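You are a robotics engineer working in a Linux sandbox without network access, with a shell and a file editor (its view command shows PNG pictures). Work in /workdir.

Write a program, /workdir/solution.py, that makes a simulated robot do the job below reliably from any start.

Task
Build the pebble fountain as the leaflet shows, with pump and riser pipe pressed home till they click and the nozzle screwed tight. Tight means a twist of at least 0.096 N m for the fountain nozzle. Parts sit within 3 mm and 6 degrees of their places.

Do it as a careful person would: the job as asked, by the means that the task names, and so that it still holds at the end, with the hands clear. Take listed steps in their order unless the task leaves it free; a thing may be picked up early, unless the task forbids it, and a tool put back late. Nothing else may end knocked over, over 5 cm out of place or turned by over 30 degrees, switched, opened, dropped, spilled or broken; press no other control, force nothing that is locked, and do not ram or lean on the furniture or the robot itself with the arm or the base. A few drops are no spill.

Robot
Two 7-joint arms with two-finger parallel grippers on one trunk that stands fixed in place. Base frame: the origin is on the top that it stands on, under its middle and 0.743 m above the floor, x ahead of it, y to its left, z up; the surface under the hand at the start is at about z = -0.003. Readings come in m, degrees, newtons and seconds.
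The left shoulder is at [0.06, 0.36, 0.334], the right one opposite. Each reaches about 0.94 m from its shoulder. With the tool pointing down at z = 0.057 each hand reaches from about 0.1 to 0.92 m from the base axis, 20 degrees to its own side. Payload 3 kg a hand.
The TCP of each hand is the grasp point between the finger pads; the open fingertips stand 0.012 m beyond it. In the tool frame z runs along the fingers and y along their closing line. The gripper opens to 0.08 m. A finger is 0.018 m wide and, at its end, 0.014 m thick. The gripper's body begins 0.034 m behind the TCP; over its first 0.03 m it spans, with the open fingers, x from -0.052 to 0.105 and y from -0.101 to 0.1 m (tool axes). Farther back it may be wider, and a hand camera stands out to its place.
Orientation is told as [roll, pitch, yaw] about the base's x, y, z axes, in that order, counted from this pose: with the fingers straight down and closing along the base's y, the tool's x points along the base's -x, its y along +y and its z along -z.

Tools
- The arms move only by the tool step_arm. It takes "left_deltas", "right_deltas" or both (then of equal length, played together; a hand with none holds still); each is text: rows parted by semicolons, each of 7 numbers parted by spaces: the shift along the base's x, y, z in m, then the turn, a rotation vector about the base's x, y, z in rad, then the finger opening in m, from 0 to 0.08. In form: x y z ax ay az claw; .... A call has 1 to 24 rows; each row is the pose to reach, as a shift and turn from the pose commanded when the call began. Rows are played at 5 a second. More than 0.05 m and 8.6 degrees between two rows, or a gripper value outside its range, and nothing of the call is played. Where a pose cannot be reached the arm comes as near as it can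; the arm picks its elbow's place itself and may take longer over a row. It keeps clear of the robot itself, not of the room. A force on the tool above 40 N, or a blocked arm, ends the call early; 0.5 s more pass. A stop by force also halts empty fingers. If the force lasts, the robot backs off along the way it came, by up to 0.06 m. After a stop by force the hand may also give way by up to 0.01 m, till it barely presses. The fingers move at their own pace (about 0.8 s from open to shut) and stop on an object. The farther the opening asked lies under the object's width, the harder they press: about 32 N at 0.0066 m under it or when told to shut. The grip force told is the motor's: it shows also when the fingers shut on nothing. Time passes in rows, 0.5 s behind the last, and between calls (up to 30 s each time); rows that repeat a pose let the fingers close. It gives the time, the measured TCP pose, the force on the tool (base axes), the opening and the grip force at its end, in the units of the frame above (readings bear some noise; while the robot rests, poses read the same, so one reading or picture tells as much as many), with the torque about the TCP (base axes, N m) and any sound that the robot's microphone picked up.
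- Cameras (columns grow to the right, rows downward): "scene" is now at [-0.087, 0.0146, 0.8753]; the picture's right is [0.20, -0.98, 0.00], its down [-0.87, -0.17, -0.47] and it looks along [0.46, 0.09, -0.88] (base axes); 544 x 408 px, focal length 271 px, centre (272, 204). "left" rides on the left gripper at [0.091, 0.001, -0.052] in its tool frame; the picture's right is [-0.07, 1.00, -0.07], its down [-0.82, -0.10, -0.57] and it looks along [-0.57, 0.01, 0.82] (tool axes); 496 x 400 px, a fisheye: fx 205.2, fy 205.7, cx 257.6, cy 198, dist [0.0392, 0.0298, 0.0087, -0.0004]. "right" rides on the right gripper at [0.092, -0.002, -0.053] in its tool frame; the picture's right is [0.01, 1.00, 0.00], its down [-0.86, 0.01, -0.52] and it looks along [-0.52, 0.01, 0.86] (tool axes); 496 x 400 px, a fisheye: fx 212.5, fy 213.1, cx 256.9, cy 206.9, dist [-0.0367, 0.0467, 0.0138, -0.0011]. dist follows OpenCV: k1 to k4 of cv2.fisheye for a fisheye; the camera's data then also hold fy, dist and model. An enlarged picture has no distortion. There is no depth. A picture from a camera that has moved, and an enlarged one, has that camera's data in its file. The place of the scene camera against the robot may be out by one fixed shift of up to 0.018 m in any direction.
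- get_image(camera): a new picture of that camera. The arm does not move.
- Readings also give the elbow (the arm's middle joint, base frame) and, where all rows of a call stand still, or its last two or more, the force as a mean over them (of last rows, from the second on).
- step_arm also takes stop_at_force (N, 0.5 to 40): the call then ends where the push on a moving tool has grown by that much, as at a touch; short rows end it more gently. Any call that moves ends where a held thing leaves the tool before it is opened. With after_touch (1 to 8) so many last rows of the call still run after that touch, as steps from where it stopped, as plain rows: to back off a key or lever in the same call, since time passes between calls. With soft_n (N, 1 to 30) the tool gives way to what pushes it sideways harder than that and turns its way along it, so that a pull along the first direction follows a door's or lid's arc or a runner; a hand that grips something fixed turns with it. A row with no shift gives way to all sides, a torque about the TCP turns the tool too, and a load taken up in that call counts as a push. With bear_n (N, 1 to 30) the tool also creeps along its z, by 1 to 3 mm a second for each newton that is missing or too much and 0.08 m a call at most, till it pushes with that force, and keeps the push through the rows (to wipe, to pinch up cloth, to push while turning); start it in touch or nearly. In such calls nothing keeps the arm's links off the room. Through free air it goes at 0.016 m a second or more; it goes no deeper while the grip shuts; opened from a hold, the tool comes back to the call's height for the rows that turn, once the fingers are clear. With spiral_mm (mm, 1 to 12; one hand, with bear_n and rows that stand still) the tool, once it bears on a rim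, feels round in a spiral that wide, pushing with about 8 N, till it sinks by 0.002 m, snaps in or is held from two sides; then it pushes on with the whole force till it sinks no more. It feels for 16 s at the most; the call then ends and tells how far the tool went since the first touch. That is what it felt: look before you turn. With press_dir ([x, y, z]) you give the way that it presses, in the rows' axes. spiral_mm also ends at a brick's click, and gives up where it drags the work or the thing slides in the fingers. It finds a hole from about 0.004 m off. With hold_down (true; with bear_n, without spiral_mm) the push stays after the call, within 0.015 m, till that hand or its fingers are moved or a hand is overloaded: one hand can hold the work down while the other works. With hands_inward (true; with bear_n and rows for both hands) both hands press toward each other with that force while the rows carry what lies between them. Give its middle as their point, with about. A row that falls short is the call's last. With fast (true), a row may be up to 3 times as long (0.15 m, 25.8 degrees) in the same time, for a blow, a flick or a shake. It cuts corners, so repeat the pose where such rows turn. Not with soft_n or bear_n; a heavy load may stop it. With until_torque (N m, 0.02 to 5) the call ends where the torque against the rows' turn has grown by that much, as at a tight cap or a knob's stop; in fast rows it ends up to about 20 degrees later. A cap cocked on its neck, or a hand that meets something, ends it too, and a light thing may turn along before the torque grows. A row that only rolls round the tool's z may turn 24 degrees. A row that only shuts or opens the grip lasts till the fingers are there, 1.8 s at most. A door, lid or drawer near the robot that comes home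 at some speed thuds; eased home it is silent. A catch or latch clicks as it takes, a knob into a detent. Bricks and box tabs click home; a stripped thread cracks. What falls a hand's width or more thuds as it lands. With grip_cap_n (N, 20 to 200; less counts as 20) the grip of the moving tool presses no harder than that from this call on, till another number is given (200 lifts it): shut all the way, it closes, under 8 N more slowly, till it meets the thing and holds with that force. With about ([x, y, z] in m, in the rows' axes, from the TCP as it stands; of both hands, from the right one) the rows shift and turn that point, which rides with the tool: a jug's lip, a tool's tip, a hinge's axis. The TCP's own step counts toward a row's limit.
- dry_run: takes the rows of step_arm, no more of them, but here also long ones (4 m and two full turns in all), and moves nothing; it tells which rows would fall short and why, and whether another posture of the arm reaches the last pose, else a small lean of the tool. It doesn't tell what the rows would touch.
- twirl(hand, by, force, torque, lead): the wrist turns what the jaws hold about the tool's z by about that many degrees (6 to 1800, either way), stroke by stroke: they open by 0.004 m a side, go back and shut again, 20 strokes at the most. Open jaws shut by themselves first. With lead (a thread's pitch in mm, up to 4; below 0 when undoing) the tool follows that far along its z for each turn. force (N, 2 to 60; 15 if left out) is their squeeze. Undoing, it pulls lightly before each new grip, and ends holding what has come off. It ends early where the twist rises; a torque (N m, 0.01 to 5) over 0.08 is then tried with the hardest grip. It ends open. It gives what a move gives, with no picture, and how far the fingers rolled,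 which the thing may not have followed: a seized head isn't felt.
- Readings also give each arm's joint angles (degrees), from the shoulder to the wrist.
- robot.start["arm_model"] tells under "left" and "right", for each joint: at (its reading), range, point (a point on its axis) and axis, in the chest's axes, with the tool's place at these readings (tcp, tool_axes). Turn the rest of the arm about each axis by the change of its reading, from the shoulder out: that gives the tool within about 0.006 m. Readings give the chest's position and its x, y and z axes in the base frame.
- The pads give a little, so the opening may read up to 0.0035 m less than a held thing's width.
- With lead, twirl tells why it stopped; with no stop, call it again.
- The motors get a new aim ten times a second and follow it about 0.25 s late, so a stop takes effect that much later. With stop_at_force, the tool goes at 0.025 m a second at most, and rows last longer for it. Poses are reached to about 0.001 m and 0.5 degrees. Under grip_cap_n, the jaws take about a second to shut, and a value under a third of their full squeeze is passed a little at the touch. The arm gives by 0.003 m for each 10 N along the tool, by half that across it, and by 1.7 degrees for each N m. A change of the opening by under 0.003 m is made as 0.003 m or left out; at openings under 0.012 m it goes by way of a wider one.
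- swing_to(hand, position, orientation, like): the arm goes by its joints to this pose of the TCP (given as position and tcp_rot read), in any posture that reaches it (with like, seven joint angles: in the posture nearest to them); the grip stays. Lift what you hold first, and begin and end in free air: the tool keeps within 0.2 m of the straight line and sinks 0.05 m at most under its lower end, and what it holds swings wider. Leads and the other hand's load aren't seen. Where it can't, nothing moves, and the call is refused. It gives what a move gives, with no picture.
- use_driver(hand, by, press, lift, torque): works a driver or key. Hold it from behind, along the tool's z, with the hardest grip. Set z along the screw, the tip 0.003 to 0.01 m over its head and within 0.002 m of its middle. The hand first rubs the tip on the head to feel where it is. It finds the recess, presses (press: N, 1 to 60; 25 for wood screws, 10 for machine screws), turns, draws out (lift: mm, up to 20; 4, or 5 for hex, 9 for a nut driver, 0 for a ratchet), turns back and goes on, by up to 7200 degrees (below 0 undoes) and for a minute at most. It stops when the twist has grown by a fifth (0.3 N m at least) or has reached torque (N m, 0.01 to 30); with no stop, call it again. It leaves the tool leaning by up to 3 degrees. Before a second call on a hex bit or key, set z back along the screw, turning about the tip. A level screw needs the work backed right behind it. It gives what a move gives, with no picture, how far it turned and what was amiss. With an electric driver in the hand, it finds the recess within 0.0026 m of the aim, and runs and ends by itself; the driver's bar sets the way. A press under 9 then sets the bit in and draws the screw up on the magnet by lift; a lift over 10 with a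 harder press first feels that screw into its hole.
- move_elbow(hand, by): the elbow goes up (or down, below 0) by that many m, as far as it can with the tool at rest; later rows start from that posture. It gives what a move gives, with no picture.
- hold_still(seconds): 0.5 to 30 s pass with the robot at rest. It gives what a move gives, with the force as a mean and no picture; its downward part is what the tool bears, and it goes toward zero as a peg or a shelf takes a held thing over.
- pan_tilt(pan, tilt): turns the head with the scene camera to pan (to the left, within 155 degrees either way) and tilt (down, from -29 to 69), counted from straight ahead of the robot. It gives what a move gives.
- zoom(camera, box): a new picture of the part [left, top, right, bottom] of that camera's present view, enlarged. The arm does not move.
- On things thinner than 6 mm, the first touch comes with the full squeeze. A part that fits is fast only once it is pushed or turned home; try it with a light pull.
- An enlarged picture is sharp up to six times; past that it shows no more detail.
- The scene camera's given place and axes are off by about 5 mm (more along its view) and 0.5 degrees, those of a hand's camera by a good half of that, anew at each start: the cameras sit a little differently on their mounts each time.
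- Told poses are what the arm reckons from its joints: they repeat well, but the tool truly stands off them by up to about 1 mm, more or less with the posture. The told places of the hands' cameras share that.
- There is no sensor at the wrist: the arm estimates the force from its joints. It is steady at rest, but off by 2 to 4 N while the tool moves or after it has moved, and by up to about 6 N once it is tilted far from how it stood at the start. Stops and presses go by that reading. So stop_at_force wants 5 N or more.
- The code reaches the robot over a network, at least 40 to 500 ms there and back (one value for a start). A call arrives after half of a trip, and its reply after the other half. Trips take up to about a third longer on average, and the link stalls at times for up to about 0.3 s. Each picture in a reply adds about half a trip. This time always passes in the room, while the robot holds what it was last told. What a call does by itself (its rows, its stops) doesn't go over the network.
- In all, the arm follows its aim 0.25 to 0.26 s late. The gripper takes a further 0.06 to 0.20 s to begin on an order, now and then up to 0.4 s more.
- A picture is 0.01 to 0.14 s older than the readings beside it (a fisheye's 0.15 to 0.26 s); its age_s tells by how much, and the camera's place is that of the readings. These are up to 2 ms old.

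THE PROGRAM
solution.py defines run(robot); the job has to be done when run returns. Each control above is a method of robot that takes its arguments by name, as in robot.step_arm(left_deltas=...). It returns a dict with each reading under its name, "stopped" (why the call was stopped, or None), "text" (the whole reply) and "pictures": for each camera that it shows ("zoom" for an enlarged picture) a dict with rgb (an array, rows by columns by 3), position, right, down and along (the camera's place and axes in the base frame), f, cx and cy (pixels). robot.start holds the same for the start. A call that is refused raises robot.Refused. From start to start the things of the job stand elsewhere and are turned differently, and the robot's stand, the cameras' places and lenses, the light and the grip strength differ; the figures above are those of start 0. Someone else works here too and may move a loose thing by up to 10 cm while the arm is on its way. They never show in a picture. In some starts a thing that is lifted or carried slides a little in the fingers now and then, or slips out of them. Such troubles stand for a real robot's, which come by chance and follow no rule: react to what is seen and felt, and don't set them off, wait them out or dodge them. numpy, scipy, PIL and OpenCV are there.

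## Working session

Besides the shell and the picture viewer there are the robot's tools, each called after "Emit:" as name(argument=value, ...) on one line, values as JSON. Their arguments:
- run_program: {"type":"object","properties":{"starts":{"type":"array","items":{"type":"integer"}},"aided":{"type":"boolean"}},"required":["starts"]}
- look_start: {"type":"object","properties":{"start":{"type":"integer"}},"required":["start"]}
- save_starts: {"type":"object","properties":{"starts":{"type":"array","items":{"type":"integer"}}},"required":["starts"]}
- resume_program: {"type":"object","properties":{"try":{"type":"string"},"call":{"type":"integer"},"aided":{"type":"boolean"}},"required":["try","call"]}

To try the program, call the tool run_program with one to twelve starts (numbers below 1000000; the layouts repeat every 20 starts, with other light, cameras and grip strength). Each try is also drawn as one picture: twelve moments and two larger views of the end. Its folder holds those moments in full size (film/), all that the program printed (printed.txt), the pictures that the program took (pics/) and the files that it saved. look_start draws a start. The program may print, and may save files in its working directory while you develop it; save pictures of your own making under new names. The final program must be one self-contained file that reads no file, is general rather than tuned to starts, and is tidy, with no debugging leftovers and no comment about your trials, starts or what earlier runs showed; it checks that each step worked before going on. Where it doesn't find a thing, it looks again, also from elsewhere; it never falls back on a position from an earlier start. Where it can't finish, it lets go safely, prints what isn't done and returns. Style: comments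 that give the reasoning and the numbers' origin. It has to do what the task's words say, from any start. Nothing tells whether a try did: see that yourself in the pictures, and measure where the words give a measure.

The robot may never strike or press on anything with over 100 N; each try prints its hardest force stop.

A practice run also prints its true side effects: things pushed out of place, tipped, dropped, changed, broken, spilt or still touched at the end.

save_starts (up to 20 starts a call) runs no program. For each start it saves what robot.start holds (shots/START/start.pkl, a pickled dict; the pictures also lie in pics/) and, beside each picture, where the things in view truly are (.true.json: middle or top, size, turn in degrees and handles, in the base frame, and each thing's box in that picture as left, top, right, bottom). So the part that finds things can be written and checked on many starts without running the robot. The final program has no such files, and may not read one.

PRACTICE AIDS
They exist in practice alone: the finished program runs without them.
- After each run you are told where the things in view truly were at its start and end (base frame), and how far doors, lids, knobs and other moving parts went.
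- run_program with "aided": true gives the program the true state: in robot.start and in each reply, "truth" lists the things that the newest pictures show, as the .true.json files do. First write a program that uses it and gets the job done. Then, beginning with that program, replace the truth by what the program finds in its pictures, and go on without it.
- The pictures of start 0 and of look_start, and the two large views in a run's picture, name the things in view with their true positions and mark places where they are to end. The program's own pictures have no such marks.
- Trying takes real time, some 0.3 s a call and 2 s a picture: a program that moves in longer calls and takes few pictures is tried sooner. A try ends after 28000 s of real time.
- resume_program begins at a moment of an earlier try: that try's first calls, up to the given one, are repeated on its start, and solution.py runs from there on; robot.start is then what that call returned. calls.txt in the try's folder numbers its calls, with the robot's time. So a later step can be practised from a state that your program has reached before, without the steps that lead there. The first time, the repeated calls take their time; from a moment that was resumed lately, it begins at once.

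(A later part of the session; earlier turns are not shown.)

```bash
cd /workdir && cat src/60_plan.py
```

```text
# ---------------------------------------------------------------- planning

PARKED = np.array([-35.0, -35, 0, 130, 0, 85, 0])  # folded up and swung outward, for either arm
AT_EASE = np.array([0.0, 20, 0, 120, 0, 60, -45])
HOVER = 0.09    # m above its work from where a hand takes its first look
PLAY = 0.004    # m between a part and each open finger
KEEP_OFF, SQUEEZE = 0.036, 0.018  # m: the robot stops so far from its own body, or up to so much nearer
MOST_FALL = 0.015  # m that a part may be let fall on the mat, if the hand can go no lower
EASY = 6        # what a move costs that is made in postures with little strain
NO_LOAD = np.zeros((0, 4))
YAWS = np.arange(0, 360, 15)
ANY_LEAN = (0, 10, -10, 20, -20, 30, -30, 45)  # beyond these, the camera or the housing meets the table
RIGHTING = (60, 75, 45, 90, -60, -75, -45)     # against the axis of a part that lies, so 90 is an upright hand

# Where a hand works: the tool's pose, the height above it at which swings end, and the postures up there.
Station = namedtuple("Station", "arm tool rise postures strain")
# Taking a part at a station and bringing it to a goal: through the air, or dragged along the ground.
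Move = namedtuple("Move", "cost part take goal dragged")


@lru_cache(maxsize=None)
def hand_skin(opening_mm):
    """Points on the hand, and the room (m) to be left under each: only the fingers feel a touch."""
    palm, pads = skin(PALM, 0.008), skin(fingers(opening_mm / 1000), 0.005)
    return np.r_[palm, pads], np.r_[np.full(len(palm), 0.003), np.zeros(len(pads))]


def look_up(heights, step, points):
    cell = np.clip(np.rint((points[..., :2] - MAP_FROM) / step), 0, np.array(heights.shape) - 1).astype(int)
    return heights[cell[..., 0], cell[..., 1]]


def stamp(heights, cloud, margin):
    hull = cv2.convexHull(np.float32(cloud[:, :2]))
    grown = (hull + circle(margin, 0, 12)[:, :2] - MAP_FROM).reshape(-1, 2)
    corners = cv2.convexHull(np.int32(16 * grown[:, ::-1] / FINE))
    cv2.fillConvexPoly(heights, corners, cloud[:, 2].max() + 0.0005, shift=4)


def load_balls(part, tool):
    """Spheres round a held part, in the tool's frame."""
    points = apply(inverse(tool), skin(part.boxes(), 0.02))
    return balls(list(0.025 * np.unique(np.rint(points / 0.025), axis=0)), 0.02)


def tips_height(tool):
    return apply(tool, rectangle(FINGER_HALF_WIDTH, 0, FINGER_TIP))[:, 2].min()


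def width_across(part, tool):
    """How wide the part is where the fingers close on it."""
    cloud = np.concatenate([solid for solid in part.solids() if solid[:, 2].max() > tips_height(tool)]) - tool[:3, 3]
    contour = along_loop(cloud[cv2.convexHull(np.float32(1000 * cloud[:, :2]), returnPoints=False)[:, 0]], 100, UP)[0]
    closing = tool[:3, 1]
    return np.ptp(contour[abs(contour @ np.cross(closing, UP)) < FINGER_HALF_WIDTH + 0.002] @ closing)


def opening_for(part, tool):
    return max(0.028, width_across(part, tool) + 2 * PLAY)


def grip_on(part, yaw, lean):
    """The tool's pose with the fingers' lowest edge at the part's grip height, beside its middle."""
    a = np.radians(abs(lean))
    height = part.kind.grip * part.scale / 1000 + FINGER_TIP * np.cos(a) + FINGER_HALF_WIDTH * np.sin(a)
    # 3 mm toward the wrist at full lean: that centres the pads' lowest corners, and the pipe passes the palm.
    return part.T @ upright([0, 0, 0], yaw) @ pose([0.003 * lean / 45, 0, height], tool_axes(0, lean))


def equivalents(thing):
    """All poses in which a part looks as it does in this one."""
    return [thing.T @ upright([0, 0, 0], yaw) for yaw in YAWS if yaw % (thing.kind.period or 1) == 0]


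class Planner:
    """Plans against a map of heights, so a hand that is clear at its work is clear all the way up."""

    def __init__(self, world, arms, leave_out=None, berth=0.01):
        self.world, self.arms = world, arms
        self.floors, self.known = {}, {}
        ratio = round(COARSE / FINE)
        rough = world.surroundings()
        rough = np.maximum(rough, cv2.dilate(rough * (rough > 0.05), disc(berth / COARSE)))
        self.heights = np.float32(world.table + look_up(rough, COARSE, map_cells(FINE, 0)))
        if world.basin:
            stamp(self.heights, world.basin.solids()[0], 0.002)
            for hollow in HOLLOWS:
                stamp(self.heights, apply(world.basin.T, hollow * world.scale / 1000), 0)
        # Loose things have only been seen from afar, to about 5 mm.
        solids = [(solid[:, 2].max(), solid, margin)
                  for things, margin in ((world.built(), 0.0015), ([world.board] + world.loose, 0.004))
                  for thing in things if thing not in (None, leave_out) for solid in thing.solids()]
        for leaflet, share in product(world.leaflets, np.linspace(0, 1, 60)):  # a ramp, with its prop behind
            back, half, top = LEAFLET_FACE[3] * leaflet.scale / 1000
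            stair = apply(leaflet.T, rectangle(back, half, share * top, (1 + share) * back))
            solids.append((stair[0, 2], stair, 0.004 + 0.008 * share))
        tops = np.full_like(self.heights, world.table)
        for _, solid, margin in sorted(solids, key=first):
            stamp(tops, solid, margin)
        self.heights = np.maximum(self.heights, tops)
        self.coarse = cv2.dilate(self.heights, np.ones((ratio, ratio), np.uint8))[::ratio, ::ratio]

    def lift_needed(self, tool, opening):
        """How far the hand has to stay above this pose."""
        key = round(1000 * opening), tuple(np.round(tool, 4).ravel())
            points, room = hand_skin(key[0])
            points = apply(tool, points)
            self.known[key] = max(0.0, np.max(look_up(self.heights, FINE, points) + room - points[:, 2]))

    def passes(self, part):
        """Whether a carried part is 8 mm above all that is under it."""
        points = skin(part.boxes(), 0.008)
        return np.all(points[:, 2] > look_up(self.heights, FINE, points) + 0.008)

    def sunk(self, spheres):
        """How far each sphere of each posture would have to rise to keep about 15 mm off all on the map."""
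        depths = -spheres[..., 2]
        sizes = np.rint((spheres[:1, :, 3].ravel() + 0.015) / COARSE).astype(int)
        for size in set(sizes):
            if size not in self.floors:
                steps = np.arange(-size, size + 1)
                bowl = COARSE * np.sqrt(np.maximum(size**2 - steps**2 - steps[:, None]**2, 0))
                self.floors[size] = ndimage.grey_dilation(self.coarse, footprint=disc(size), structure=bowl)
            depths[:, sizes == size] += look_up(self.floors[size], COARSE, spheres[:, sizes == size])
        return depths

    def aloft(self, spheres):
        return np.all(self.sunk(spheres) < 0, 1)

    def margins(self, arm, q, load=None):
        """For each posture: whether it keeps off the room, and what it has to spare to its joints' ends and the robot.

        Without `load`, the hand may be down at its work."""
        T, upper, fore = arm_balls(arm.kinematics, q)
        hand = hand_balls(T, NO_LOAD if load is None else load)
        links = np.concatenate([upper, fore], 1)
        pairs = ((links, arm.neighbour), (hand, arm.neighbour), (hand, arm.stand), (hand, upper), (fore, arm.stand),
                 (fore[:, 5:], upper[:, :2]))
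        # The robot goes right up to the post, whose spheres are generous at its foot, where only the hand comes.
        gaps = [gap(*pair) for pair in pairs] + [gap(links, POST_BALLS) + 0.006, gap(hand, POST_BALLS) + 0.026]
        spare = np.c_[(arm.kinematics.slack(q) - 4) / 100, np.column_stack(gaps) - KEEP_OFF]
        return self.aloft(links) & (load is None or self.aloft(hand)), spare

    def rise_needed(self, tool, least, load):
        """How far straight up the hand has to go before it may swing."""
        spheres = hand_balls(tool[None], load, 0.01)
        over_all = self.world.table + TALLEST + spheres[..., 3] - spheres[..., 2]  # no height helps with the wall
        return max(least, np.minimum(self.sunk(spheres), over_all).max() + 0.005)

    def station(self, arm, tool, least=HOVER, load=NO_LOAD):
        """The postures from which this arm can go straight down to a pose; None if there are none."""
        key = arm, round(least, 3), len(load) > 0, tuple(np.round(tool, 3).ravel())
            kinematics, rise = arm.kinematics, self.rise_needed(tool, least, load)
            q = kinematics.postures(tool)
            strain = np.zeros(len(q))
            for lift, carrying in ((0, None), (rise / 2, None), (rise / 2, load)):
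                q = np.nan_to_num(kinematics.follow(q, lift * UP), nan=999)
                clear, spare = self.margins(arm, q, carrying)
                squeezed = -spare.min(1, initial=0) / SQUEEZE
                clear &= squeezed < 1
                q = q[clear]
                strain = np.maximum(strain[clear], kinematics.strain(q, AT_EASE) + 10 * squeezed[clear])
            strain += np.minimum(abs(q - arm.q).max(1) / 40, 1) + abs(q - arm.q).sum(1) / 1000
            strain += 8 * sum(np.allclose(tool[:2], T[:2], atol=[0.3] * 3 + [0.03]) for T in arm.failures)
            self.known[key] = Station(arm, tool, rise, q[np.argsort(strain)[:8]], strain.min()) if len(q) else None

    def can_sidestep(self, arm, tool, offset):
        """Whether the hand, which is straight above `tool`, can carry its part from there sideways."""
        down = arm.kinematics.follow(arm.q, (tool - arm.tool)[:3, 3])
        q = np.nan_to_num(np.r_[down, arm.kinematics.follow(np.nan_to_num(down), offset)], nan=999)
        clear, spare = self.margins(arm, q)
        return clear[1] and np.all(spare[1] >= np.minimum(spare[0], 0)) and all(
            self.lift_needed(shifted(T, -0.01 * UP), arm.width) == 0 and self.passes(arm.part(T))
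            for T in (shifted(tool, share * offset) for share in (1, 0.67, 0.33)))

    def passable(self, arm, path, load):
        """Whether straight lines in joint space through some postures are clear, and nowhere tighter than their ends."""
        legs = [np.linspace(a, b, 2 + int(abs(b - a).max() / 2)) for a, b in zip(path, path[1:])]
        clear, spare = self.margins(arm, np.concatenate(legs), load)
        # An arm that already stands too near something in the room gets 10 degrees to come clear.
        clear[:6] |= not clear[0]
        return clear.all() and np.all(spare > spare[[0, -1]].min(0, initial=0.003) - 0.003)

    def ways(self, arm, goals, load, rng, direct):
        """Paths to try: straight, then over the top, then along two trees that grow from both ends."""
        def moved(q, by):
            there = arm.kinematics.follow(q, by)[0]
            return there if np.isfinite(there).all() else q

        for goal, by in product(goals[:4 * direct], (0, 0.1, 0.2, 0.3)):
            yield [arm.q, moved(arm.q, by * UP), moved(goal, by * UP), goal]
        trees = [[arm.q]], [[goal] for goal in goals]
        for k in range(600):
            tree, other = trees[k % 2], trees[1 - k % 2]
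            branch = tree[rng.integers(len(tree))]
            if rng.random() < 0.5:
                q = moved(branch[-1], rng.normal([0.03, 0, 0.05], 0.07))
            else:
                q = branch[-1] + rng.random() * (PARKED + rng.normal(0, 40, 7) - branch[-1])
            clear, spare = self.margins(arm, q, load)
            root, tip = arm.kinematics.forward([branch[0], q])[0][:, 2, 3]
            if clear[0] and spare.min() > 0 and tip > min(root, 0.3) and self.passable(arm, [branch[-1], q], load):
                tree.append(branch + [q])
                nearest = min(other, key=lambda branch: np.linalg.norm(branch[-1] - q))
                yield (tree[-1] + nearest[::-1])[::-1 if k % 2 else 1]

    def route(self, arm, goals, load, rng, direct):
        """Postures to pass from the present one to one of the goals."""
        for path in self.ways(arm, goals, load, rng, direct):
            if self.passable(arm, path, load):
                for skip in range(len(path) - 2, 0, -1):
                    if direct and self.passable(arm, [path[skip - 1], path[skip + 1]], load):
                        del path[skip]
                return path[1:]
        raise Trouble(f"the {arm.hand} arm finds no clear way")

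    def takes(self, part, leans, step=15):
        """Stations for taking the part, `step` degrees apart, each with the fingers' opening and their load."""
        kind = part.kind
        for lean, yaw, along in product(leans, range(0, 360, max(step, kind.grip_period)), kind.grip_shifts):
            grip = shifted(grip_on(part, yaw, lean), along * part.T[:3, 0] / 1000)
            # On a part that lies on its side, only some of them come from above with the fingers level.
            if abs(grip[2, 1]) > 0.06 or grip[2, 2] > -0.6:
                continue
            opening = opening_for(part, grip)
            higher = self.lift_needed(grip, opening)
            if opening <= WIDEST and higher <= np.ptp(part.solids()[0][:, 2]) / 4:
                grip = shifted(grip, higher * UP)
                load = load_balls(part, grip)
                for arm in self.arms:
                    station = self.station(arm, grip, self.rise_needed(grip, HOVER, load))
                    if station:
                        yield station._replace(strain=station.strain + 200 * higher + abs(along) / 30), opening, load

    def touches(self, spot, shifts):
        """Stations for resting the shut fingers on a spot, with room for some shifts from there."""
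        for lean, yaw in product((0, -25, 45, 60), YAWS):
            tool = pose(spot, tool_axes(yaw, lean))
            tool = shifted(tool, (spot[2] - tips_height(tool)) * UP)
            if all(self.lift_needed(shifted(tool, by), 0) < 0.002 for by in shifts):
                yield from filter(None, (self.station(arm, tool) for arm in self.arms))

    def delivery(self, arm, tool, opening, load, most_drop=0.0, clearance=0.0):
        """The station for letting go of a part, as near above this pose as the hand fits."""
        drop = self.lift_needed(tool, opening)
        if drop > most_drop + 0.0005:
            return None
        station = self.station(arm, shifted(tool, drop * UP), clearance - drop + 0.05, load)
        return station and station._replace(strain=station.strain + 50 * drop)

    def transfer(self, part, goal, leans, step=15, **limits):
        """The easiest way for one hand to carry a part to a goal."""
        best, source = None, part if part.kind is goal.kind else part.whole
        for rank, lean in enumerate(leans):
            if best and best.cost < EASY + rank:  # easy enough: the later leans are second choices
                break
            for (take, opening, load), T in product(self.takes(source, [lean], step), equivalents(goal)):
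                leave = self.delivery(take.arm, T @ inverse(source.T) @ take.tool, opening, load, **limits)
                if leave and (not best or take.strain + leave.strain + rank < best.cost):
                    best = Move(take.strain + leave.strain + rank, part, take, goal, False)
        return best

    def free_spots(self, part):
        """Places on the bare mat where a part can be put down, the roomiest and handiest first."""
        cells = map_cells(COARSE, self.world.table)
        bare = self.coarse < self.world.table + 0.001
        for x, y, radius in ROBOT_FEET:
            bare &= np.linalg.norm(cells[..., :2] - [x, y], axis=2) > radius
        room = COARSE * ndimage.distance_transform_edt(bare & self.world.bare)
        merit = np.minimum(room, 0.12) - 0.1 * np.linalg.norm(cells[..., :2] - [0.4, 0], axis=2)
        merit[room < part.kind.radius / 1000 + 0.005] = -np.inf
        while np.isfinite(merit.max()):
            spot = cells.reshape(-1, 3)[merit.argmax()]
            yield spot
            merit[np.linalg.norm(cells - spot, axis=2) < 0.05] = -np.inf

    def limits(self, seat):
        """How far the part may drop into its seat, and from how high above it has to come."""
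        entry = max(thing.top for thing in [self.world.basin] + self.world.built() if thing.overlaps(seat))
        return dict(most_drop=seat.kind.drop / 1000, clearance=entry - seat.place[2])

    def fitting(self, part, seat):
        """A move that brings the part straight to its seat."""
        return self.transfer(part, seat, RIGHTING if part.kind.tipped else part.kind.leans, **self.limits(seat))

    def layings(self, part, seat):
        """Moves that lay the part out in the open, on its feet or as it lies, and turned to suit the next move."""
        ways = [(part.whole, RIGHTING, 15, MOST_FALL)] * part.kind.tipped + [(part, ANY_LEAN, k, 0) for k in (15, 5)]
        for source, leans, step, fall in ways:
            spots = islice(self.free_spots(part), 6 * any(self.takes(source, leans, step)))
            for spot, yaw in product(spots, (0, 90, 45, -45, -90, 135, -135, 180)[:source.kind.period // 45 or 1]):
                staged = source.at(upright(spot, yaw_of(seat.T) + yaw))
                later = self.fitting(staged, seat)
                if source.kind.tipped and not later:
                    later = self.transfer(staged, seat.at(staged.T), RIGHTING, most_drop=MOST_FALL)
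                move = later and self.transfer(part, staged, leans, step, most_drop=fall + 0.002)
                if move:
                    yield move._replace(cost=move.cost + later.cost + EASY * (later.goal is not seat))

    def staging(self, part, seat):
        """The easiest of those moves; the longer it has looked, the less it asks."""
        best = None
        for count, move in enumerate(self.layings(part, seat)):
            best = min(best or move, move, key=first)
            if best.cost < 2 * EASY + 3 + count:
                break
        return best

    def dragging(self, part, seat):
        """A move that slides the part, under the shut fingers, to where a hand can take it with ease."""
        if part.kind is PIPE:  # it would topple
            return None
        underside = skin(part.boxes(), 0.004)
        for by in np.concatenate([circle(radius, 0, 16) for radius in (0.03, 0.06, 0.1, 0.15)]):
            shifts, goal = np.linspace(0 * by, by, 9), part.at(shifted(part.T, by))
            uneven = np.mean(abs(look_up(self.heights, FINE, underside + shifts[:, None]) - part.place[2]) > 0.005, 1)
            if uneven.max() > uneven[0] or not any(take.strain < EASY for take, *_ in self.takes(goal, ANY_LEAN)):
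                continue
            for station in sorted(self.touches(part.summit, shifts), key=lambda station: station.strain):
                ends = station.arm.kinematics.follow(station.postures, by - station.rise * UP)
                clear, spare = self.margins(station.arm, np.nan_to_num(ends, nan=999))
                postures = station.postures[clear & (spare.min(1) > -SQUEEZE / 2)]
                if len(postures):
                    cost = station.strain + EASY * (2.5 + 3 * part.kind.tipped)  # with the moves still to come
                    return Move(cost, part, station._replace(postures=postures), goal, True)
        return None
```

```bash
cd /workdir && cat src/70_arm.py src/15_body.py
```

```text
# ---------------------------------------------------------------- moving and looking

TOUCH = 6       # N: the least push that the arms tell from their own noise
EMPTY = 0.004   # m: fingers that are shut further than this hold nothing
BEARING = 0.002  # m: aiming so far into a thing presses on it with about 5 N
CREEP = 0.0015  # m a row; a stop comes 0.25 s late, which at this pace adds only some 6 N


class Arm:
    """One arm. Its moves count from the measured pose, so each makes up for what the last one fell short."""

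    def __init__(self, rig, hand):
        self.rig, self.hand = rig, hand
        self.kinematics = Kinematics(rig.readings, hand)
        self.stand = stand_balls(self.kinematics.shoulder)
        self.neighbour = None           # spheres round the other arm, which is parked
        self.opening = WIDEST
        self.lens = Picture(rig.readings["pictures"][hand], self.tool @ SIGHT)
        self.held = None                # the part in the fingers, in the tool's frame
        self.failures = []              # poses at which something went wrong

    def reading(self, name):
        return self.rig.readings[f"{self.hand}_{name}"]

    @property
    def tool(self):
        turned = Rotation.from_euler("xyz", self.reading("tcp_rot"), degrees=True).as_matrix()
        return pose(self.reading("position"), turned @ FINGERS_DOWN)

    @property
    def q(self):
        return np.array(self.reading("joint angles"))

    @property
    def width(self):
        return self.reading("gripper_width")

    @property
    def load(self):
        return load_balls(self.held, np.eye(4)) if self.held else NO_LOAD

    def part(self, tool):
        return self.held.at(tool @ self.held.T)

    def boxes(self):
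        _, upper, fore = arm_balls(self.kinematics, self.q)
        return cubes(np.r_[upper[0], fore[0], self.stand]) + self.hand_boxes(self.tool)

    def hand_boxes(self, tool):
        return [tool @ B for B in PALM + fingers(self.width)]

    def view_from(self, tool):
        """What the hand's camera would have in view from a pose."""
        view = copy(self.lens)
        view.carrier, view.screens = tool @ SIGHT, self.hand_boxes(tool)
        view.remount(self.rig.world.mounts[self.hand])
        return view

    def picture(self, around=None, screens=()):
        """A new picture, enlarged to the points `around` if there are any."""
        box = None if around is None else self.view_from(self.tool).frame(around)
        return self.rig.picture(self.hand, box, self.tool @ SIGHT, screens)

    def do(self, control, **arguments):
        stopped = self.rig.do(control, **arguments)
        if self.held and self.width < EMPTY:
            kind, self.held = self.held.kind.whole, None
            self.rig.world.fallen.add(kind)
            raise Trouble(f"the {kind.name} slipped out of the fingers")
        return stopped

    def play(self, poses, **how):
        """Go through some poses, one a row; tells whether the hand got to the last."""
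        start = self.tool
        rows = [[*(T - start)[:3, 3], *rotvec(T[:3, :3] @ start[:3, :3].T), self.opening] for T in poses]
        text = "; ".join(" ".join(f"{value:.5f}" for value in row) for row in rows)
        stopped = self.do("step_arm", **{self.hand + "_deltas": text}, **how)
        return not stopped and np.linalg.norm((poses[-1] - self.tool)[:3, 3]) < 0.005

    def follow(self, poses, **how):
        return all(self.play(poses[k:k + 24], **how) for k in range(0, len(poses), 24))

    def glide(self, T, step=0.025, rest=0, **how):
        """Go straight to a pose at `step` m a row, then stay for `rest` rows."""
        start = self.tool
        shift, twist = (T - start)[:3, 3], rotvec(T[:3, :3] @ start[:3, :3].T)
        count = 1 + int(max(np.linalg.norm(shift) / step, np.linalg.norm(twist) / 0.1))
        poses = [pose(start[:3, 3] + share * shift, from_rotvec(share * twist) @ start[:3, :3])
                 for share in np.arange(1, count + 1) / count] + [T] * rest
        return self.follow(poses, **how)

    def move(self, T, **how):
        """A glide through free air. It ends at rest, since pictures are a quarter of a second old."""
        if not self.glide(T, rest=3, **how) and (self.rig.readings["stopped"] or not self.glide(T, rest=3, **how)):
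            self.failures.append(T)
            raise Trouble(f"the {self.hand} hand fell short: {self.rig.readings['stopped'] or 'out of reach'}")

    def rise(self, by):
        self.move(shifted(self.tool, by * UP), step=0.01)

    def above(self, T):
        return (self.tool - T)[2, 3]

    def jaws(self, opening):
        self.opening = opening
        self.play([self.tool] * 6)

    def push(self, force):
        """Press straight down with that force, then ease off.

        The arm gives by 0.4 mm a newton. Aiming no deeper keeps the palm off a part that slides in the fingers."""
        self.glide(shifted(self.tool, -(0.002 + 0.0004 * force) * UP), 0.0007, stop_at_force=force)
        for _ in range(8):
            if self.reading("contact_force")[2] > TOUCH:
                self.play([shifted(self.tool, 0.002 * UP)])

    def swing(self, a, b):
        """Go from one posture to another, in legs short enough that the tool's path stays nearly straight."""
        path = self.kinematics.forward(np.linspace(a, b, 15))[0]
        places, T = path[:, :3, 3], path[-1]
        bulge = np.linalg.norm(places - np.linspace(places[0], places[-1], 15), axis=1).max()
        if bulge < 0.12 and places[[0, -1], 2].min() - places[:, 2].min() < 0.03 and self.swing_to(T, b):
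            return
        if abs(b - a).max() < 20:  # the robot refuses to swing close to its own body, but it will glide there
            self.move(T)
        else:
            self.swing(a, (a + b) / 2)
            self.swing((a + b) / 2, b)

    def swing_to(self, T, like):
        """Tells whether the robot agreed."""
        angles = Rotation.from_matrix(T[:3, :3] @ FINGERS_DOWN).as_euler("xyz", degrees=True)
        try:
            stopped = self.do("swing_to", hand=self.hand, position=T[:3, 3].tolist(), orientation=angles.tolist(),
                              like=like.tolist())
        except Refusal:
            return False
        if stopped or abs(self.q - like).max() > 25:
            raise Trouble(f"the {self.hand} arm did not swing as planned: {stopped}")
        return True

    def withdraw(self, planner, least=0.0):
        """Rise straight up until the hand is free to swing."""
        rise = planner.rise_needed(self.tool, least, self.load)
        if rise > 0.007:
            self.glide(shifted(self.tool, rise * UP))

    def travel(self, planner, goals):
        """Swing to one of some postures. If that fails, start higher up and go another way."""
        held = self.held
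        for attempt in range(5):
            self.withdraw(planner, 0.08 * (attempt > 0 and self.tool[2, 3] < 0.4))
            try:
                for q in planner.route(self, goals, self.load, self.rig.random, direct=attempt < 2):
                    self.swing(self.q, q)
                return
            except Trouble:
                if attempt == 4 or held is not self.held:
                    raise

    def park(self, planner):
        if abs(self.q - PARKED).max() > 10:
            self.travel(planner, [PARKED])

    def visit(self, planner, station):
        """Come to rest above a station, with the other arm out of the way."""
        for other in self.rig.arms:
            if other is not self:
                other.park(planner)
        held = self.held
        try:
            self.travel(planner, station.postures)
        except Trouble:
            if held is self.held:
                self.failures.append(station.tool)
            raise
        self.move(shifted(station.tool, station.rise * UP))


class Rig:
    """The robot, with its latest readings."""

    def __init__(self, robot, world):
        self.robot, self.world, self.readings = robot, world, robot.start
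        self.random = np.random.default_rng(0)
        self.clicks = 0
        self.arms = [Arm(self, hand) for hand in HANDS]
        for arm, other in (self.arms, self.arms[::-1]):
            T, upper, fore = arm_balls(other.kinematics, PARKED)
            arm.neighbour = np.r_[other.stand, upper[0], fore[0], hand_balls(T, NO_LOAD)[0]]

    def do(self, control, **arguments):
        """Call a control; returns why it stopped early, if it did."""
        try:
            self.readings = getattr(self.robot, control)(**arguments)
        except self.robot.Refused as refusal:
            raise Refusal(f"{control} was refused: {refusal}") from None
        self.clicks += any(word in str(self.readings.get("heard")) for word in ("snap", "click"))
        return self.readings["stopped"]

    def picture(self, camera, box=None, carrier=None, screens=()):
        if box is None:
            data = self.robot.get_image(camera=camera)["pictures"][camera]
        else:
            data = self.robot.zoom(camera=camera, box=box)["pictures"]["zoom"]
        body = cubes(POST_BALLS[:-1]) + [B for arm in self.arms for B in arm.boxes()]
        picture = Picture(data, carrier, self.world.mounts[camera], body, box is None)
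        picture.screens += [B for thing in screens for B in thing.boxes()]
        return picture


# ---------------------------------------------------------------- the robot's body

def box(x, y, z, pitch=0.0):
    """A box from its spans in mm, pitched about its middle: the map from the cube [-1, 1]^3 to metres."""
    spans = np.array([x, y, z]) / 1000
    return pose(spans.mean(1), turn([0, 1, 0], pitch) * np.ptp(spans, axis=1) / 2)


def skin(boxes, spacing):
    """Points on the faces of boxes, at most `spacing` apart."""
    found = []
    for B in boxes:
        counts = np.ceil(2 * np.linalg.norm(B[:3, :3], axis=0) / spacing).astype(int) + 1
        grid = np.stack(np.meshgrid(*(np.linspace(-1, 1, n) for n in counts)), -1).reshape(-1, 3)
        found.append(apply(B, grid[abs(grid).max(1) == 1]))
    return np.concatenate(found)


# The gripper in its tool frame: the data sheet's figures, refined on pictures of the hand.
PALM = [box((-22, 22), (-102, 102), (-50, -34)),
        box((-32, 32), (-104, 104), (-105, -50)),
        box((-45, 45), (-95, 95), (-145, -105)),        # wrist
        box((-53, -27), (-21, 21), (-81, -42)),         # housing opposite the camera
        box((22, 80), (-6, 6), (-91, -77), -24),        # camera stalk
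        box((75, 100), (-14, 14), (-80, -45), -42)]     # camera
SIGHT = pose(rotation=turn([0, 1, 0], -58))  # the tool's frame, turned so that z runs from the camera to the pads
FINGER_TIP, FINGER_HALF_WIDTH, WIDEST = 0.012, 0.009, 0.08


def fingers(opening):
    inner = 500 * opening
    return [B for side in (1, -1) for B in (
        box((-9, 9), (side * inner, side * (inner + 14)), (-6, 12)),
        box((-10.5, 10.5), (side * (inner + 5), side * (inner + 27)), (-40, -6)))]


def balls(centres, radius):
    """Spheres as rows of x, y, z and radius; `centres` lists arrays of equal shape."""
    centres = np.stack(centres, -2)
    return np.concatenate([centres, np.full(centres.shape[:-1] + (1,), radius)], -1)


HAND_BALLS = np.r_[balls([np.array([0, y, -0.07]) for y in np.linspace(-0.075, 0.075, 5)], 0.042),
                   balls([np.array([0, y, -0.125]) for y in (-0.05, 0, 0.05)], 0.048),
                   balls([np.array([x, 0, -0.065]) for x in (-0.035, 0.055, 0.087)], 0.033),
                   balls([np.array([0, y, -0.008]) for y in (-0.045, 0.045)], 0.028)]
# The post that carries the head: its foot, the plate on it and the pole, which leans back.
POST_BALLS = np.r_[balls([np.array([0, 0, z]) for z in (0.01, 0.04)], 0.052),
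                   balls([np.array([x, 0, 0.09]) for x in (-0.06, -0.015, 0.03)], 0.034),
                   balls(list(np.linspace([0, 0, 0.12], [-0.17, 0, 0.85], 20)), 0.03),
                   balls([np.array([-0.12, 0, 0.88])], 0.1)]
# Circles (x, y, radius) round the flat plates on which the arms and the post stand.
ROBOT_FEET = ((0.02, 0.36, 0.22), (0.02, -0.36, 0.22), (-0.02, 0, 0.13))


def stand_balls(shoulder):
    """The part of an arm that never moves, from the table up to the shoulder."""
    return np.r_[shoulder[:2], 0, 0] + np.array([
        [-0.005, 0, 0.03, 0.075], [-0.07, 0, 0.03, 0.085], [0.006, 0, 0.09, 0.063], [0, 0, 0.145, 0.066],
        [0, 0, 0.21, 0.06], [0, 0, 0.27, 0.073]])


def arm_balls(kinematics, q):
    """For postures q: the tool poses, and spheres round the upper arm and the forearm."""
    T, points, axes = kinematics.forward(q)
    p, a = np.swapaxes(points, 0, 1), np.swapaxes(axes, 0, 1)
    back = a[4] * np.sign(np.sum(a[4] * (p[3] - p[4]), 1, keepdims=True))
    upper = [balls([p[1] + s * a[1] for s in (-0.06, 0.06)], 0.068),
             balls([p[1] + s * (p[2] - p[1]) for s in (0.25, 0.45, 0.65, 0.85)], 0.067)]
    fore = [balls([p[3] + s * a[3] for s in (-0.05, 0.05)] + [p[4] + s * back for s in (0.2, 0.26, 0.32)], 0.062),
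            balls([p[4] + s * back + t * a[5] for s in (0, 0.07, 0.14) for t in (-0.075, 0.075)], 0.05),
            balls([p[4]] + [p[6] - s * T[:, :3, 2] for s in (0.02, 0.07, 0.12)], 0.052)]
    return T, np.concatenate(upper, 1), np.concatenate(fore, 1)


def hand_balls(tools, load, grow=0.0):
    """Spheres round the hand and its load, for each of several tool poses."""
    spheres = np.tile(np.r_[HAND_BALLS, load] + [0, 0, 0, grow], (len(tools), 1, 1))
    spheres[..., :3] = carried(tools, spheres[..., :3])
    return spheres


def carried(tools, points):
    """Tool-frame points under each of several tool poses."""
    return points @ transposed(tools[:, :3, :3]) + tools[:, None, :3, 3]


def gap(these, those):
    """The least distance between two sets of spheres, for each posture."""
    a, b = these[..., :3], those[..., :3]
    squared = np.sum(a * a, -1)[..., :, None] + np.sum(b * b, -1)[..., None, :] - 2 * a @ transposed(b)
    return (np.sqrt(abs(squared)) - these[..., :, None, 3] - those[..., None, :, 3]).min((-1, -2))


def cubes(spheres):
    """Boxes that hide about as much as the spheres do."""
    return [pose(ball[:3], 0.85 * ball[3] * np.eye(3)) for ball in spheres]
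```

```bash
cd /workdir && cat src/55_world.py src/40_parts.py
```

```text
# ---------------------------------------------------------------- what is where

# Qualities of sightings. Chance matches reach about 0.3, so anything under SURE needs a close look.
LEAST_QUALITY, SURE, JUST_MOVED, CLOSE_UP = 0.15, 0.35, 0.5, 1.0
TALLEST = 0.32  # m: the leaflets stand higher than anything else on the table


def best_of(things):
    return max(things, key=lambda thing: thing.quality, default=None)


def distinct(sightings):
    """The best sighting of each thing, best first."""
    kept = []
    for thing in sorted(sightings, key=lambda thing: -thing.quality):
        if thing.quality > LEAST_QUALITY and not any(thing.overlaps(other) for other in kept):
            kept.append(thing)
    return kept


def share_out(sightings, kinds):
    """Give each entry of `kinds` the thing that, over all pictures, looks most like it."""
    groups = [[other for other in sightings if other.overlaps(thing)] for thing in distinct(sightings)]
    likeness = np.zeros((len(groups), len(kinds)))
    for row, group in zip(likeness, groups):
        row[:] = [sum(thing.quality**2 for thing in group if thing.kind.whole is kind) for kind in kinds]
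        row *= best_of(group).quality**2 / row.max()
    return [best_of(thing for thing in groups[i] if thing.kind.whole is kinds[j])
            for i, j in zip(*optimize.linear_sum_assignment(-likeness)) if likeness[i, j] > LEAST_QUALITY**2]


def board_top(board):
    return apply(board.T, rectangle(*BOARD.solids[0].max(0)) * board.scale / 1000)


def wood_tints(board, picture):
    """The tints at those of some spots on the board that the picture shows."""
    top = board_top(board)
    spots = np.linspace(np.linspace(top[0], top[1], 20), np.linspace(top[3], top[2], 20), 10).reshape(-1, 3)
    return picture.sample(picture.project(spots)[None], picture.tints)[0][picture.shows(spots)]


def searches_on(board, pictures):
    """Searches for what stands on the board."""
    top = board_top(board)
    for picture in pictures:
        wood = wood_tints(board, picture)
        if len(wood) > 20:
            bare = picture.bare | picture.silhouette([top]) & against(picture.tints, np.median(wood, 0), WOOD_SPREAD)[1]
            # The board's own narrow sides are ground, too.
            bare = cv2.morphologyEx(np.uint8(bare), cv2.MORPH_CLOSE, disc(2.5 * pixels_per_mm(picture, board.place)))
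            yield Search(picture, bare > 0, top[0, 2], top)


def lowest_view(picture, cells, clear, size):
    """For each cell, the least height at which the picture looks past it at `clear` pixels."""
    # Half a cell is taken off, so that thin rods cannot slip between the cells.
    clear = cv2.erode(np.uint8(clear), disc(5 * size)) > 0
    heights = np.full(len(cells), TALLEST, np.float32)
    for level in np.arange(0, TALLEST, COARSE):
        cut = np.flatnonzero(heights > level)
        cut = cut[picture.marked(cells[cut] + level * UP, clear)]
        heights[cut[picture.shows(cells[cut] + level * UP, picture.robot)]] = level
    return heights


class World:
    """What the program knows of the table, the cameras and the state of the build."""

    def __init__(self):
        self.mounts = {camera: np.eye(4) for camera in HANDS + ("scene",)}
        self.mat = {}  # its tone, for each camera
        self.basin = self.board = self.clutter = self.bare = None
        self.loose, self.leaflets = [], []
        self.mistaken = []  # sightings that a close look did not bear out
        self.hemmed_in = []  # places of parts that seem out of reach, where more views may clear the map
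        self.fallen = set()  # the kinds that may lie on their side
        self.done = self.checked = 0  # how many parts have been put in, and how many steps are finished

    @property
    def table(self):
        return self.basin.place[2] if self.basin else 0.0  # the robot stands on the table's level

    @property
    def scale(self):
        return self.basin.scale

    def seated(self, step):
        """The part of a step where it belongs."""
        kind, x, z, yaw = step
        return Thing(kind, self.basin.T @ upright(np.array([x, 0, z]) * self.scale / 1000, yaw), self.scale)

    def built(self):
        return [self.seated(step) for step in STEPS[:self.done]]

    def fitted(self, kind):
        return next(thing for thing in self.built() if thing.kind is kind)

    def take_back(self):
        """The last part is not in after all."""
        self.done -= 1
        self.fallen.add(STEPS[self.done][0])

    def things(self):
        return [thing for thing in (self.basin, self.board, *self.built(), *self.loose) if thing]

    def mark_ground(self, camera, pictures, anew=False):
        """Mark the mat in a whole picture and in enlarged parts of it, which have a colour cast of their own."""
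        whole, cells = pictures[0], map_cells(COARSE, self.table).reshape(-1, 3)
        if anew or camera not in self.mat:
            self.mat[camera] = mat_tone(whole, self.table)
        whole.tints, whole.bare = against(tones(whole), self.mat[camera], MAT_SPREAD)
        for picture in pictures[1:]:
            image, pixels = tones(picture), picture.project(cells[whole.marked(cells, whole.bare)])
            pixels = pixels[picture.holds(pixels)]
            tone = np.median(picture.sample(pixels[None], image)[0], 0) if len(pixels) > 50 else self.mat[camera]
            picture.tints, picture.bare = against(image, tone, MAT_SPREAD)
        return pictures

    def spot_basin(self, pictures, scales):
        """The best sighting of the basin, the same way round as before.

        At first its x axis is taken to the robot's right, as the leaflet shows it to a reader."""
        seen = best_of(thing for picture in pictures
                       for thing in Search(picture, picture.bare, self.table).sightings(BASIN, scales))
        if seen is None or seen.quality < LEAST_QUALITY:
            raise Trouble("the basin is not to be seen")
        before = yaw_of(self.basin.T) if self.basin else -90
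        return seen.at(upright(seen.place, before + wrap(yaw_of(seen.T) - before, 180)))

    def reconcile(self, hand, fits):
        """Set the aim of a hand's camera so that its views of the basin agree; returns the basin as they show it."""
        mount = self.mounts[hand]

        def unpack(x):
            return Thing(BASIN, upright(x[:3] / 1000, x[3]), x[4]), nudged(mount, np.r_[0, 0, 0, x[5:], 0])

        def misses(x):
            """In units of what an arm is out by from one posture to the next: 1 mm and a quarter of a degree."""
            basin, aimed = unpack(x)
            for fit in fits:
                carrier, eye = fit.pictures[0].carrier, fit.pictures[0].eye
                seen = pose(eye + (fit.T[:3, 3] - eye) * basin.scale / fit.scale, fit.T[:3, :3])
                miss = inverse(basin.T) @ carrier @ aimed @ inverse(carrier @ mount) @ seen
                yield from np.r_[1000 * miss[:3, 3], 4 * np.degrees(rotvec(miss[:3, :3]))]

        guess = np.r_[1000 * fits[0].T[:3, 3], yaw_of(fits[0].T), 1, 0, 0]
        best = optimize.least_squares(lambda x: list(misses(x)), guess)
        print('  in cal', best.x, '%.3f' % best.x[4], 1000 * mount[:3, 3], '%.1f' % abs(best.fun).max(), file=LOG)  #DEV
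        if len(fits) < 3 or min(fit.support for fit in fits) < 0.6 or abs(best.fun).max() > 4:
            raise Trouble("the views of the basin do not agree")
        basin, self.mounts[hand] = unpack(best.x)
        return basin

    def line_up_scene(self, pictures):
        """Correct the scene camera's place by the basin, which the hands have measured."""
        whole = pictures[0]
        seen = self.spot_basin([whole], self.scale * np.array([0.97, 1, 1.03]))
        eye = self.basin.place + (whole.eye - seen.place) * self.scale / seen.scale
        for picture in pictures:
            picture.remount(pose(apply(inverse(whole.carrier), eye)))
        Fit(BASIN.shape + BAYS, pictures, self.basin.T, self.scale, doubt(mount=(10, 0.3, 0.3)))
        self.mounts["scene"] = whole.mount

    def take_stock(self, pictures):
        """Find everything anew in the pictures of a survey, of which the first is the head's."""
        wholes = [picture for picture in pictures if picture.whole]
        seen = self.spot_basin(wholes, [self.scale])
        if seen.quality > SURE and not np.allclose(seen.T, self.basin.T, atol=[0.03] * 3 + [0.006]):
            self.basin.T = Fit(BASIN.shape, pictures, seen.T, self.scale, doubt(across=5, yaw=2), 5).T
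        for picture in pictures:
            picture.screens += [B for thing in [self.basin] + self.built() for B in thing.boxes()]
        self.find_leaflets(pictures)
        self.find_parts(pictures)
        self.map_clutter(wholes)

    def find_board(self, searches, pictures):
        """Other kits have such boards as well; ours is the one with the pipe on it."""
        found = []
        for board in distinct(thing for search in searches for thing in search.sightings(BOARD, [self.scale]))[:3]:
            board.T = best_fit(BOARD, pictures, [board.T], self.scale, doubt(5, yaw=3), 6).T
            pipes = [pipe.quality for search in searches_on(board, pictures)
                     for pipe in search.sightings(PIPE, [self.scale])]
            board.quality += 2 * max(pipes, default=0) + bool(self.board and self.board.overlaps(board))
            found.append(board)
        if not found:
            raise Trouble("the board that holds the pipe is not to be seen")
        self.board = best_of(found)

    def find_leaflets(self, pictures):
        self.leaflets = []
        for T, scale in islice(Search(pictures[0], pictures[0].bare, self.table).leaflets(), 2):
            fit = Fit(LEAFLET.shape, pictures, T, scale, doubt(across=10, yaw=3, size=3), 10)
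            in_view = pictures[0].shows(model_edges(LEAFLET.shape, fit.T, fit.scale, pictures[0])[0]).mean()
            self.debug = getattr(self, 'debug', []) + [round(fit.support * in_view, 2)]  #DEV
            if fit.support * in_view > (0.65 if self.leaflets else 0.45):  # a second one is mostly hidden
                self.leaflets.append(Thing(LEAFLET, fit.T, fit.scale))

    def find_parts(self, pictures):
        """Find a loose part for each step that is still to do, as far as the pictures show them."""
        kinds = [step[0] for step in STEPS[self.done:]]
        on_mat = [Search(picture, picture.bare, self.table) for picture in pictures]
        close = [picture for picture in pictures if not picture.whole]
        self.find_board(on_mat, close)
        on_board = list(searches_on(self.board, close))
        found = []
        sides = [side for kind in kinds if kind in self.fallen for side in kind.sides]
        for kind in dict.fromkeys(kinds + sides):
            ruled_out = [self.basin] + [thing for thing in self.mistaken if thing.kind.whole is kind.whole]
            for search in on_mat + on_board:
                if kind is DECK or not search.picture.whole:
                    found += [thing for thing in search.sightings(kind, [self.scale])
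                              if thing.overlaps(self.board) == (search in on_board)
                              and not any(map(thing.overlaps, ruled_out))]
        self.all = found  #DEV
        self.loose = share_out(found, kinds)

    def map_clutter(self, pictures):
        """Whatever is not known counts as tall, until a picture shows ground or a known thing behind it."""
        cells = map_cells(COARSE, self.table).reshape(-1, 3)
        known = [solid for thing in self.things() if thing.quality > SURE for solid in thing.solids()]
        wood = self.board and np.median(np.concatenate([wood_tints(self.board, p) for p in pictures]), 0)
        over_mat, over_wood = [], []
        for picture in pictures:
            size = pixels_per_mm(picture, picture.eye * [1, 1, 0])
            clear = picture.bare | picture.silhouette(known, 2 + 9 * size)
            over_mat.append(lowest_view(picture, cells, clear, size))
            if self.board:
                lightness = cv2.morphologyEx(picture.tints[..., 2], cv2.MORPH_GRADIENT, disc(1))
                flat = (np.linalg.norm((picture.tints - wood) / WOOD_SPREAD, axis=2) < 1) & (lightness < 0.15)
                flat = cv2.dilate(cv2.erode(np.uint8(flat), disc(8 * size)), disc(2 + 12 * size)) > 0
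                over_wood.append(lowest_view(picture, cells, clear | flat, size))
        heights = np.min(over_mat, 0)
        if over_wood:  # plain wood in two pictures is a board, with at most some small parts on it
            heights = np.minimum(heights, np.maximum(np.sort(over_wood, 0)[1], 0.02))
        bare = np.any([picture.marked(cells, picture.bare) & picture.shows(cells) for picture in pictures], 0)
        self.clutter, self.bare = (x.reshape(map_cells(COARSE, 0).shape[:2]) for x in (heights, bare))

    def surroundings(self):
        """Heights above the table on the coarse map: the clutter, and the wall along the mat's far edge."""
        cells = map_cells(COARSE, 0)[..., :2]
        patches = ndimage.label(ndimage.binary_opening(self.bare, iterations=2))[0]
        near = patches[(patches > 0) & (abs(cells[..., 0] - 0.25) < 0.2)]
        mat = cv2.approxPolyDP(cv2.convexHull(np.float32(cells[np.isin(patches, near)])), COARSE, True)[:, 0]
        normals = (np.roll(mat, -1, 0) - mat)[:, ::-1] * [1, -1]
        ahead = unit(normals[np.argmax(normals[:, 0])])
        axes = np.array([ahead, ahead[::-1] * [-1, 1]]).T
        beyond, before = cells @ axes - (mat @ axes).max(0), (mat @ axes).min(0) - cells @ axes
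        heights = self.clutter.copy()
        # Nothing stands on the table's rim, in the gap beside it or on the robot's side of it.
        heights[(before[..., 0] > -0.03) | (beyond[..., 0] > -0.01) | (abs(before[..., 1] - 0.02) < 0.06)] = 0
        for x, y, radius in ROBOT_FEET:
            heights[np.linalg.norm(cells - [x, y], axis=2) < radius] = 0
        for leaflet in self.leaflets:  # their shape is known better than the map has it
            x, y, _ = np.moveaxis(apply(inverse(leaflet.T), map_cells(COARSE, 0)), 2, 0)
            heights[(x > -0.03) & (abs(y) < 0.03 + LEAFLET_FACE[0, 1] * leaflet.scale / 1000)] = 0
        heights[beyond[..., 0] > 0.005] = 9
        return heights


# ---------------------------------------------------------------- the kit

class Kind:
    """A sort of part, in mm, with its origin in the middle of its underside.

    solids: convex clouds, the main body first;
    rims: further edges that show from afar; details: those that show instead from close by;
    period: the turn (degrees) after which it looks the same, 0 if it is round;
    grip: the height of the fingertips on it; grip_period: the turn between ways to close them on it;
    leans: how the hand may lean to fit it; drop: how far it may slide into its seat by itself.
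    """

    def __init__(self, name, colour, solids, rims=(), details=(), period=0, grip=1.6, grip_period=1, leans=(0,),
                 drop=0):
        self.name, self.colour, self.solids = name, np.array(colour).T, solids
        self.period, self.grip, self.grip_period, self.leans, self.drop = period, grip, grip_period, leans, drop
        outlines = [outline(solids[0])] + [outline(solid, 96 // max(3, len(solids))) for solid in solids[1:]]
        self.rough, self.shape = [*outlines, *rims], [*outlines, *(details or rims)]
        self.height = max(solid[:, 2].max() for solid in solids)
        self.radius = np.hypot(*solids[0].T[:2]).max()
        self.whole, self.lie, self.sides, self.tipped, self.grip_shifts = self, np.eye(4), [], False, [0]

    def can_tip(self, *turns):
        """Add the ways in which it can lie on its side after a fall, each as a sort of its own."""
        for yaw in turns:
            R = turn([0, 1, 0], 90) @ turn(UP, yaw)
            solids = sorted((solid @ R.T for solid in self.solids), key=lambda solid: -np.ptp(solid, axis=0).prod())
            shift = -np.array([solids[0][:, 0].mean(), 0, solids[0][:, 2].min()])
            side = Kind(self.name, self.colour.T, [solid + shift for solid in solids], grip_period=90,
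                        period=360 if len(solids) > 1 else 180, grip=max(1.6, np.ptp(solids[0][:, 2]) / 2 - 9))
            side.whole, side.lie, side.tipped = self, pose(shift, R), True
            side.grip_shifts = [along for along in range(-60, 61, 30) if abs(along) < side.radius - 10] or [0]
            self.sides.append(side)

    def coloured(self, tints):
        return np.all((tints > self.colour[0]) & (tints < self.colour[1]), -1)


def pebble(name, colour, half_length, half_width, height, waves):
    """A blunt ellipsoid with a hole; `waves` are the 3rd and 4th harmonics (percent) of its outline."""
    a = np.arange(48) * 2 * np.pi / 48
    uneven = 1 + np.dot(waves, [np.cos(3 * a), np.sin(3 * a), np.cos(4 * a), np.sin(4 * a)]) / 100
    loop = circle(1, 0) * [half_length, half_width, 0] * uneven[:, None]
    cloud = np.concatenate([loop * (1 - v**4) ** 0.2 + UP * height * (1 + v) / 2
                            for v in np.sin(np.linspace(-1.45, 1.45, 13))])
    return Kind(name + " pebble", colour, [cloud], [rim(circle(6.45, height - 0.3))], period=360,
                grip_period=180, **THREADED)


# Colours are ranges of a part's tones (see `tones`) less the mat's, which takes out the light.
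ANY = (-9, 9)
PALE, STONE, DARK = ([(-0.35, 0.15), (-0.35, 0.2), lightness] for lightness in ((0, 9), (-0.5, 0.65), (-9, 0.1)))
BLUE, BRICK, OCHRE = [ANY, (-9, -0.25), ANY], [(-9, -0.4), ANY, ANY], [ANY, (0.2, 9), ANY]
WOOD, METAL = [(-9, -0.05), (-0.05, 9), (-0.2, 9)], [ANY, ANY, ANY]

# Leaning by 45 degrees lets the pipe pass beside the palm, up to the camera, so a part can be taken far
# down along it. The lowest pebble has 40 mm left to slide.
THREADED = dict(leans=(45, 20, 0), drop=52)

# Sizes were measured on enlarged pictures of the parts. A kit is larger or smaller than this by a
# few percent as a whole; that factor is measured on the basin.
BASIN = Kind("basin", METAL, [rounded_box(125.8, 72.7, 3.6, 62.4, 9.9, 3.9)], period=180)
BASIN_SCALES = (0.94, 0.98, 1.02, 1.06)
# The room inside it, down to the ledges at its ends and to the frames on its floor.
HOLLOWS = [rectangle(115, 62, 52.7), rectangle(105, 62, 17.8)]
WALLS = [box(x, y, (10, 62)) for s in (1, -1)
         for x, y in (((119 * s, 125 * s), (-72, 72)), ((-125, 125), (66 * s, 72 * s)))]
# The black frames on the basin's floor that take the pump and the two filters.
BAYS = [only(outline(slab(50.9, 20.7, 9.4, 17.8)), lambda x, y, z: abs(x) > 26)] + [
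    rim(rectangle(half, 17.9, z, x), 32, side)
    for half, x, top in ((21.7, 0, 15), (10.2, 37.7, 17.8), (10.2, -37.7, 17.8)) for z, side in ((9.4, -1), (top, 1))]
PEGS = ((-19.3, -24), (38.6, -24), (96.5, -24), (-67.5, 14.5), (9.6, 24), (67.5, 24))
BOARD = Kind("board", WOOD, [slab(120.5, 48.2, 0, 9.6)] + [lathe((5.3, 9.6), (5.3, 19)) + [x, y, 0] for x, y in PEGS],
             period=360)
LEAFLET_FACE = np.array([[0, 211.5, 0], [0, -211.5, 0], [151, -211.5, 266], [151, 211.5, 266]])
LEAFLET = Kind("leaflet", PALE, [LEAFLET_FACE])
PUMP = Kind("pump", DARK, [rounded_box(21.25, 17.4, 0, 29, 2.8, 2.8), lathe((4.3, 29), (4.3, 37.7), (3.4, 38.7))],
            period=180, grip=14, grip_period=90)
FILTER = Kind("filter", BLUE, [rounded_box(9.65, 17.4, 0, 32.9, 1.9, 1.9)], period=180, grip=16, grip_period=90)
PIPE = Kind("pipe", METAL, [lathe((7.65, 0), (7.65, 11.7)), lathe((5.85, 12), (5.85, 161.8), (4.4, 164.5)),
                            lathe((3.8, 164.5), (3.8, 172), (2.95, 173))], grip=140)
PIPE_TIP = [rim(circle(2.95, 173), 48), rim(circle(4.4, 164.5), 48, 1), outline(PIPE.solids[2], 32),
            only(outline(lathe((5.85, 140), (5.85, 161.8)), 48), lambda x, y, z: (z > 141) & (z < 161))]
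DECK = Kind("deck", DARK, [slab(117.3, 64.2, 0, 3.9), lathe((14.4, 3.9), (14.4, 19.3))], [rim(circle(6.3, 19.3))],
            period=180, grip=5.6, leans=(45,), drop=68)
RING = Kind("ring", METAL, [lathe((10.2, 0), (10.7, 0.5), (10.7, 11.1), (10.2, 11.6))],
            [rim(circle(6.5, 11.6))], [rim(circle(10.25, 11.6), 48), rim(circle(6.9, 11.6))], **THREADED)
RING.shape[0] = only(RING.shape[0], lambda x, y, z: z < 10)  # the top face outshines the chamfer round it
NOZZLE = Kind("nozzle", METAL, [lathe((11.9, 0), (12.4, 0.5), (12.4, 13.3)), lathe((8.7, 23.2), (8.7, 23.3))],
              [rim(circle(7.15, 23.3), 16)], [rim(circle(7.15, 23.3)), rim(circle(2.9, 15.8), 12)],
              grip=2, leans=(45, 20, 0))
NOZZLE_PITCH = 1.25
BESIDE_STACK = (45, 30, 15, -20)
CUP = Kind("cup", METAL, [lathe((22.3, 0), (22.3, 12.7))], [rim(circle(19.5, 12.7))],
           [rim(circle(22.3, 12.7), 32, 1), rim(circle(19.95, 12.7), 48), rim(circle(19.95, 3.1), 24, -1)],
           grip=4.6, leans=BESIDE_STACK)
# The raised ring on the deck in which a cup stands.
CUP_RING = [rim(circle(radius, z), 48, side * (z == 0)) for radius, side in ((24.4, -1), (26.55, 1)) for z in (0, 3.3)]
LIGHT = Kind("tea light", PALE, [lathe((18.35, 0), (18.35, 15.4))], [rim(circle(18.35, 15.4), 32, 1)],
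             grip=7, leans=BESIDE_STACK, drop=4)
GREY = pebble("grey", STONE, 59.6, 26.8, 17.4, (2, -2.2, 0.4, 1.3))
RED = pebble("red", BRICK, 52, 25.5, 17.4, (3.3, -0.3, -1.3, -0.3))
WHITE = pebble("white", PALE, 44.4, 23.8, 16.4, (0.4, 3.2, 0.2, 1.2))
BLACK = pebble("black", DARK, 38.1, 22.2, 16.4, (-2.7, 1.5, -0.2, 1.3))
YELLOW = pebble("yellow", OCHRE, 31.8, 20.4, 15.4, (-3, -1.2, 1, 0))
# How far (m) two parts sink into their seats, the nozzle till its thread takes; and how far aside they surely do not.
SHALLOW = {NOZZLE: (0.0031, 0.0075), CUP: (0.0033, 0.0045)}
LOOK_ALIKES = {RING: [NOZZLE], NOZZLE: [RING]}
for sort in (PUMP, FILTER, PIPE, RING, NOZZLE, LIGHT):
    sort.can_tip(*((0, 90) if sort.period else (0,)))

# The leaflet's steps in their order: the part, then its place in the basin's frame (mm along the
# basin, mm above the table) and its turn in the leaflet's view from above (degrees).
STEPS = [(PUMP, 0, 10.3, 0), (FILTER, -37.7, 10.3, 0), (FILTER, 37.7, 10.3, 0), (PIPE, 0, 39, 0),
         (DECK, 0, 52.7, 0), (GREY, 0, 72.3, 0),
         (RING, 0, 89.3, 0), (RED, 0, 100.9, 25), (RING, 0, 118.3, 0), (WHITE, 0, 129.9, -20),
         (RING, 0, 146.3, 0), (BLACK, 0, 157.9, 15), (RING, 0, 174.3, 0), (YELLOW, 0, 185.9, -10),
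         (NOZZLE, 0, 203.3, 0), (CUP, -89.5, 56.6, 0), (CUP, 89.5, 56.6, 0),
         (LIGHT, -89.5, 59.7, 0), (LIGHT, 89.5, 59.7, 0)]
```

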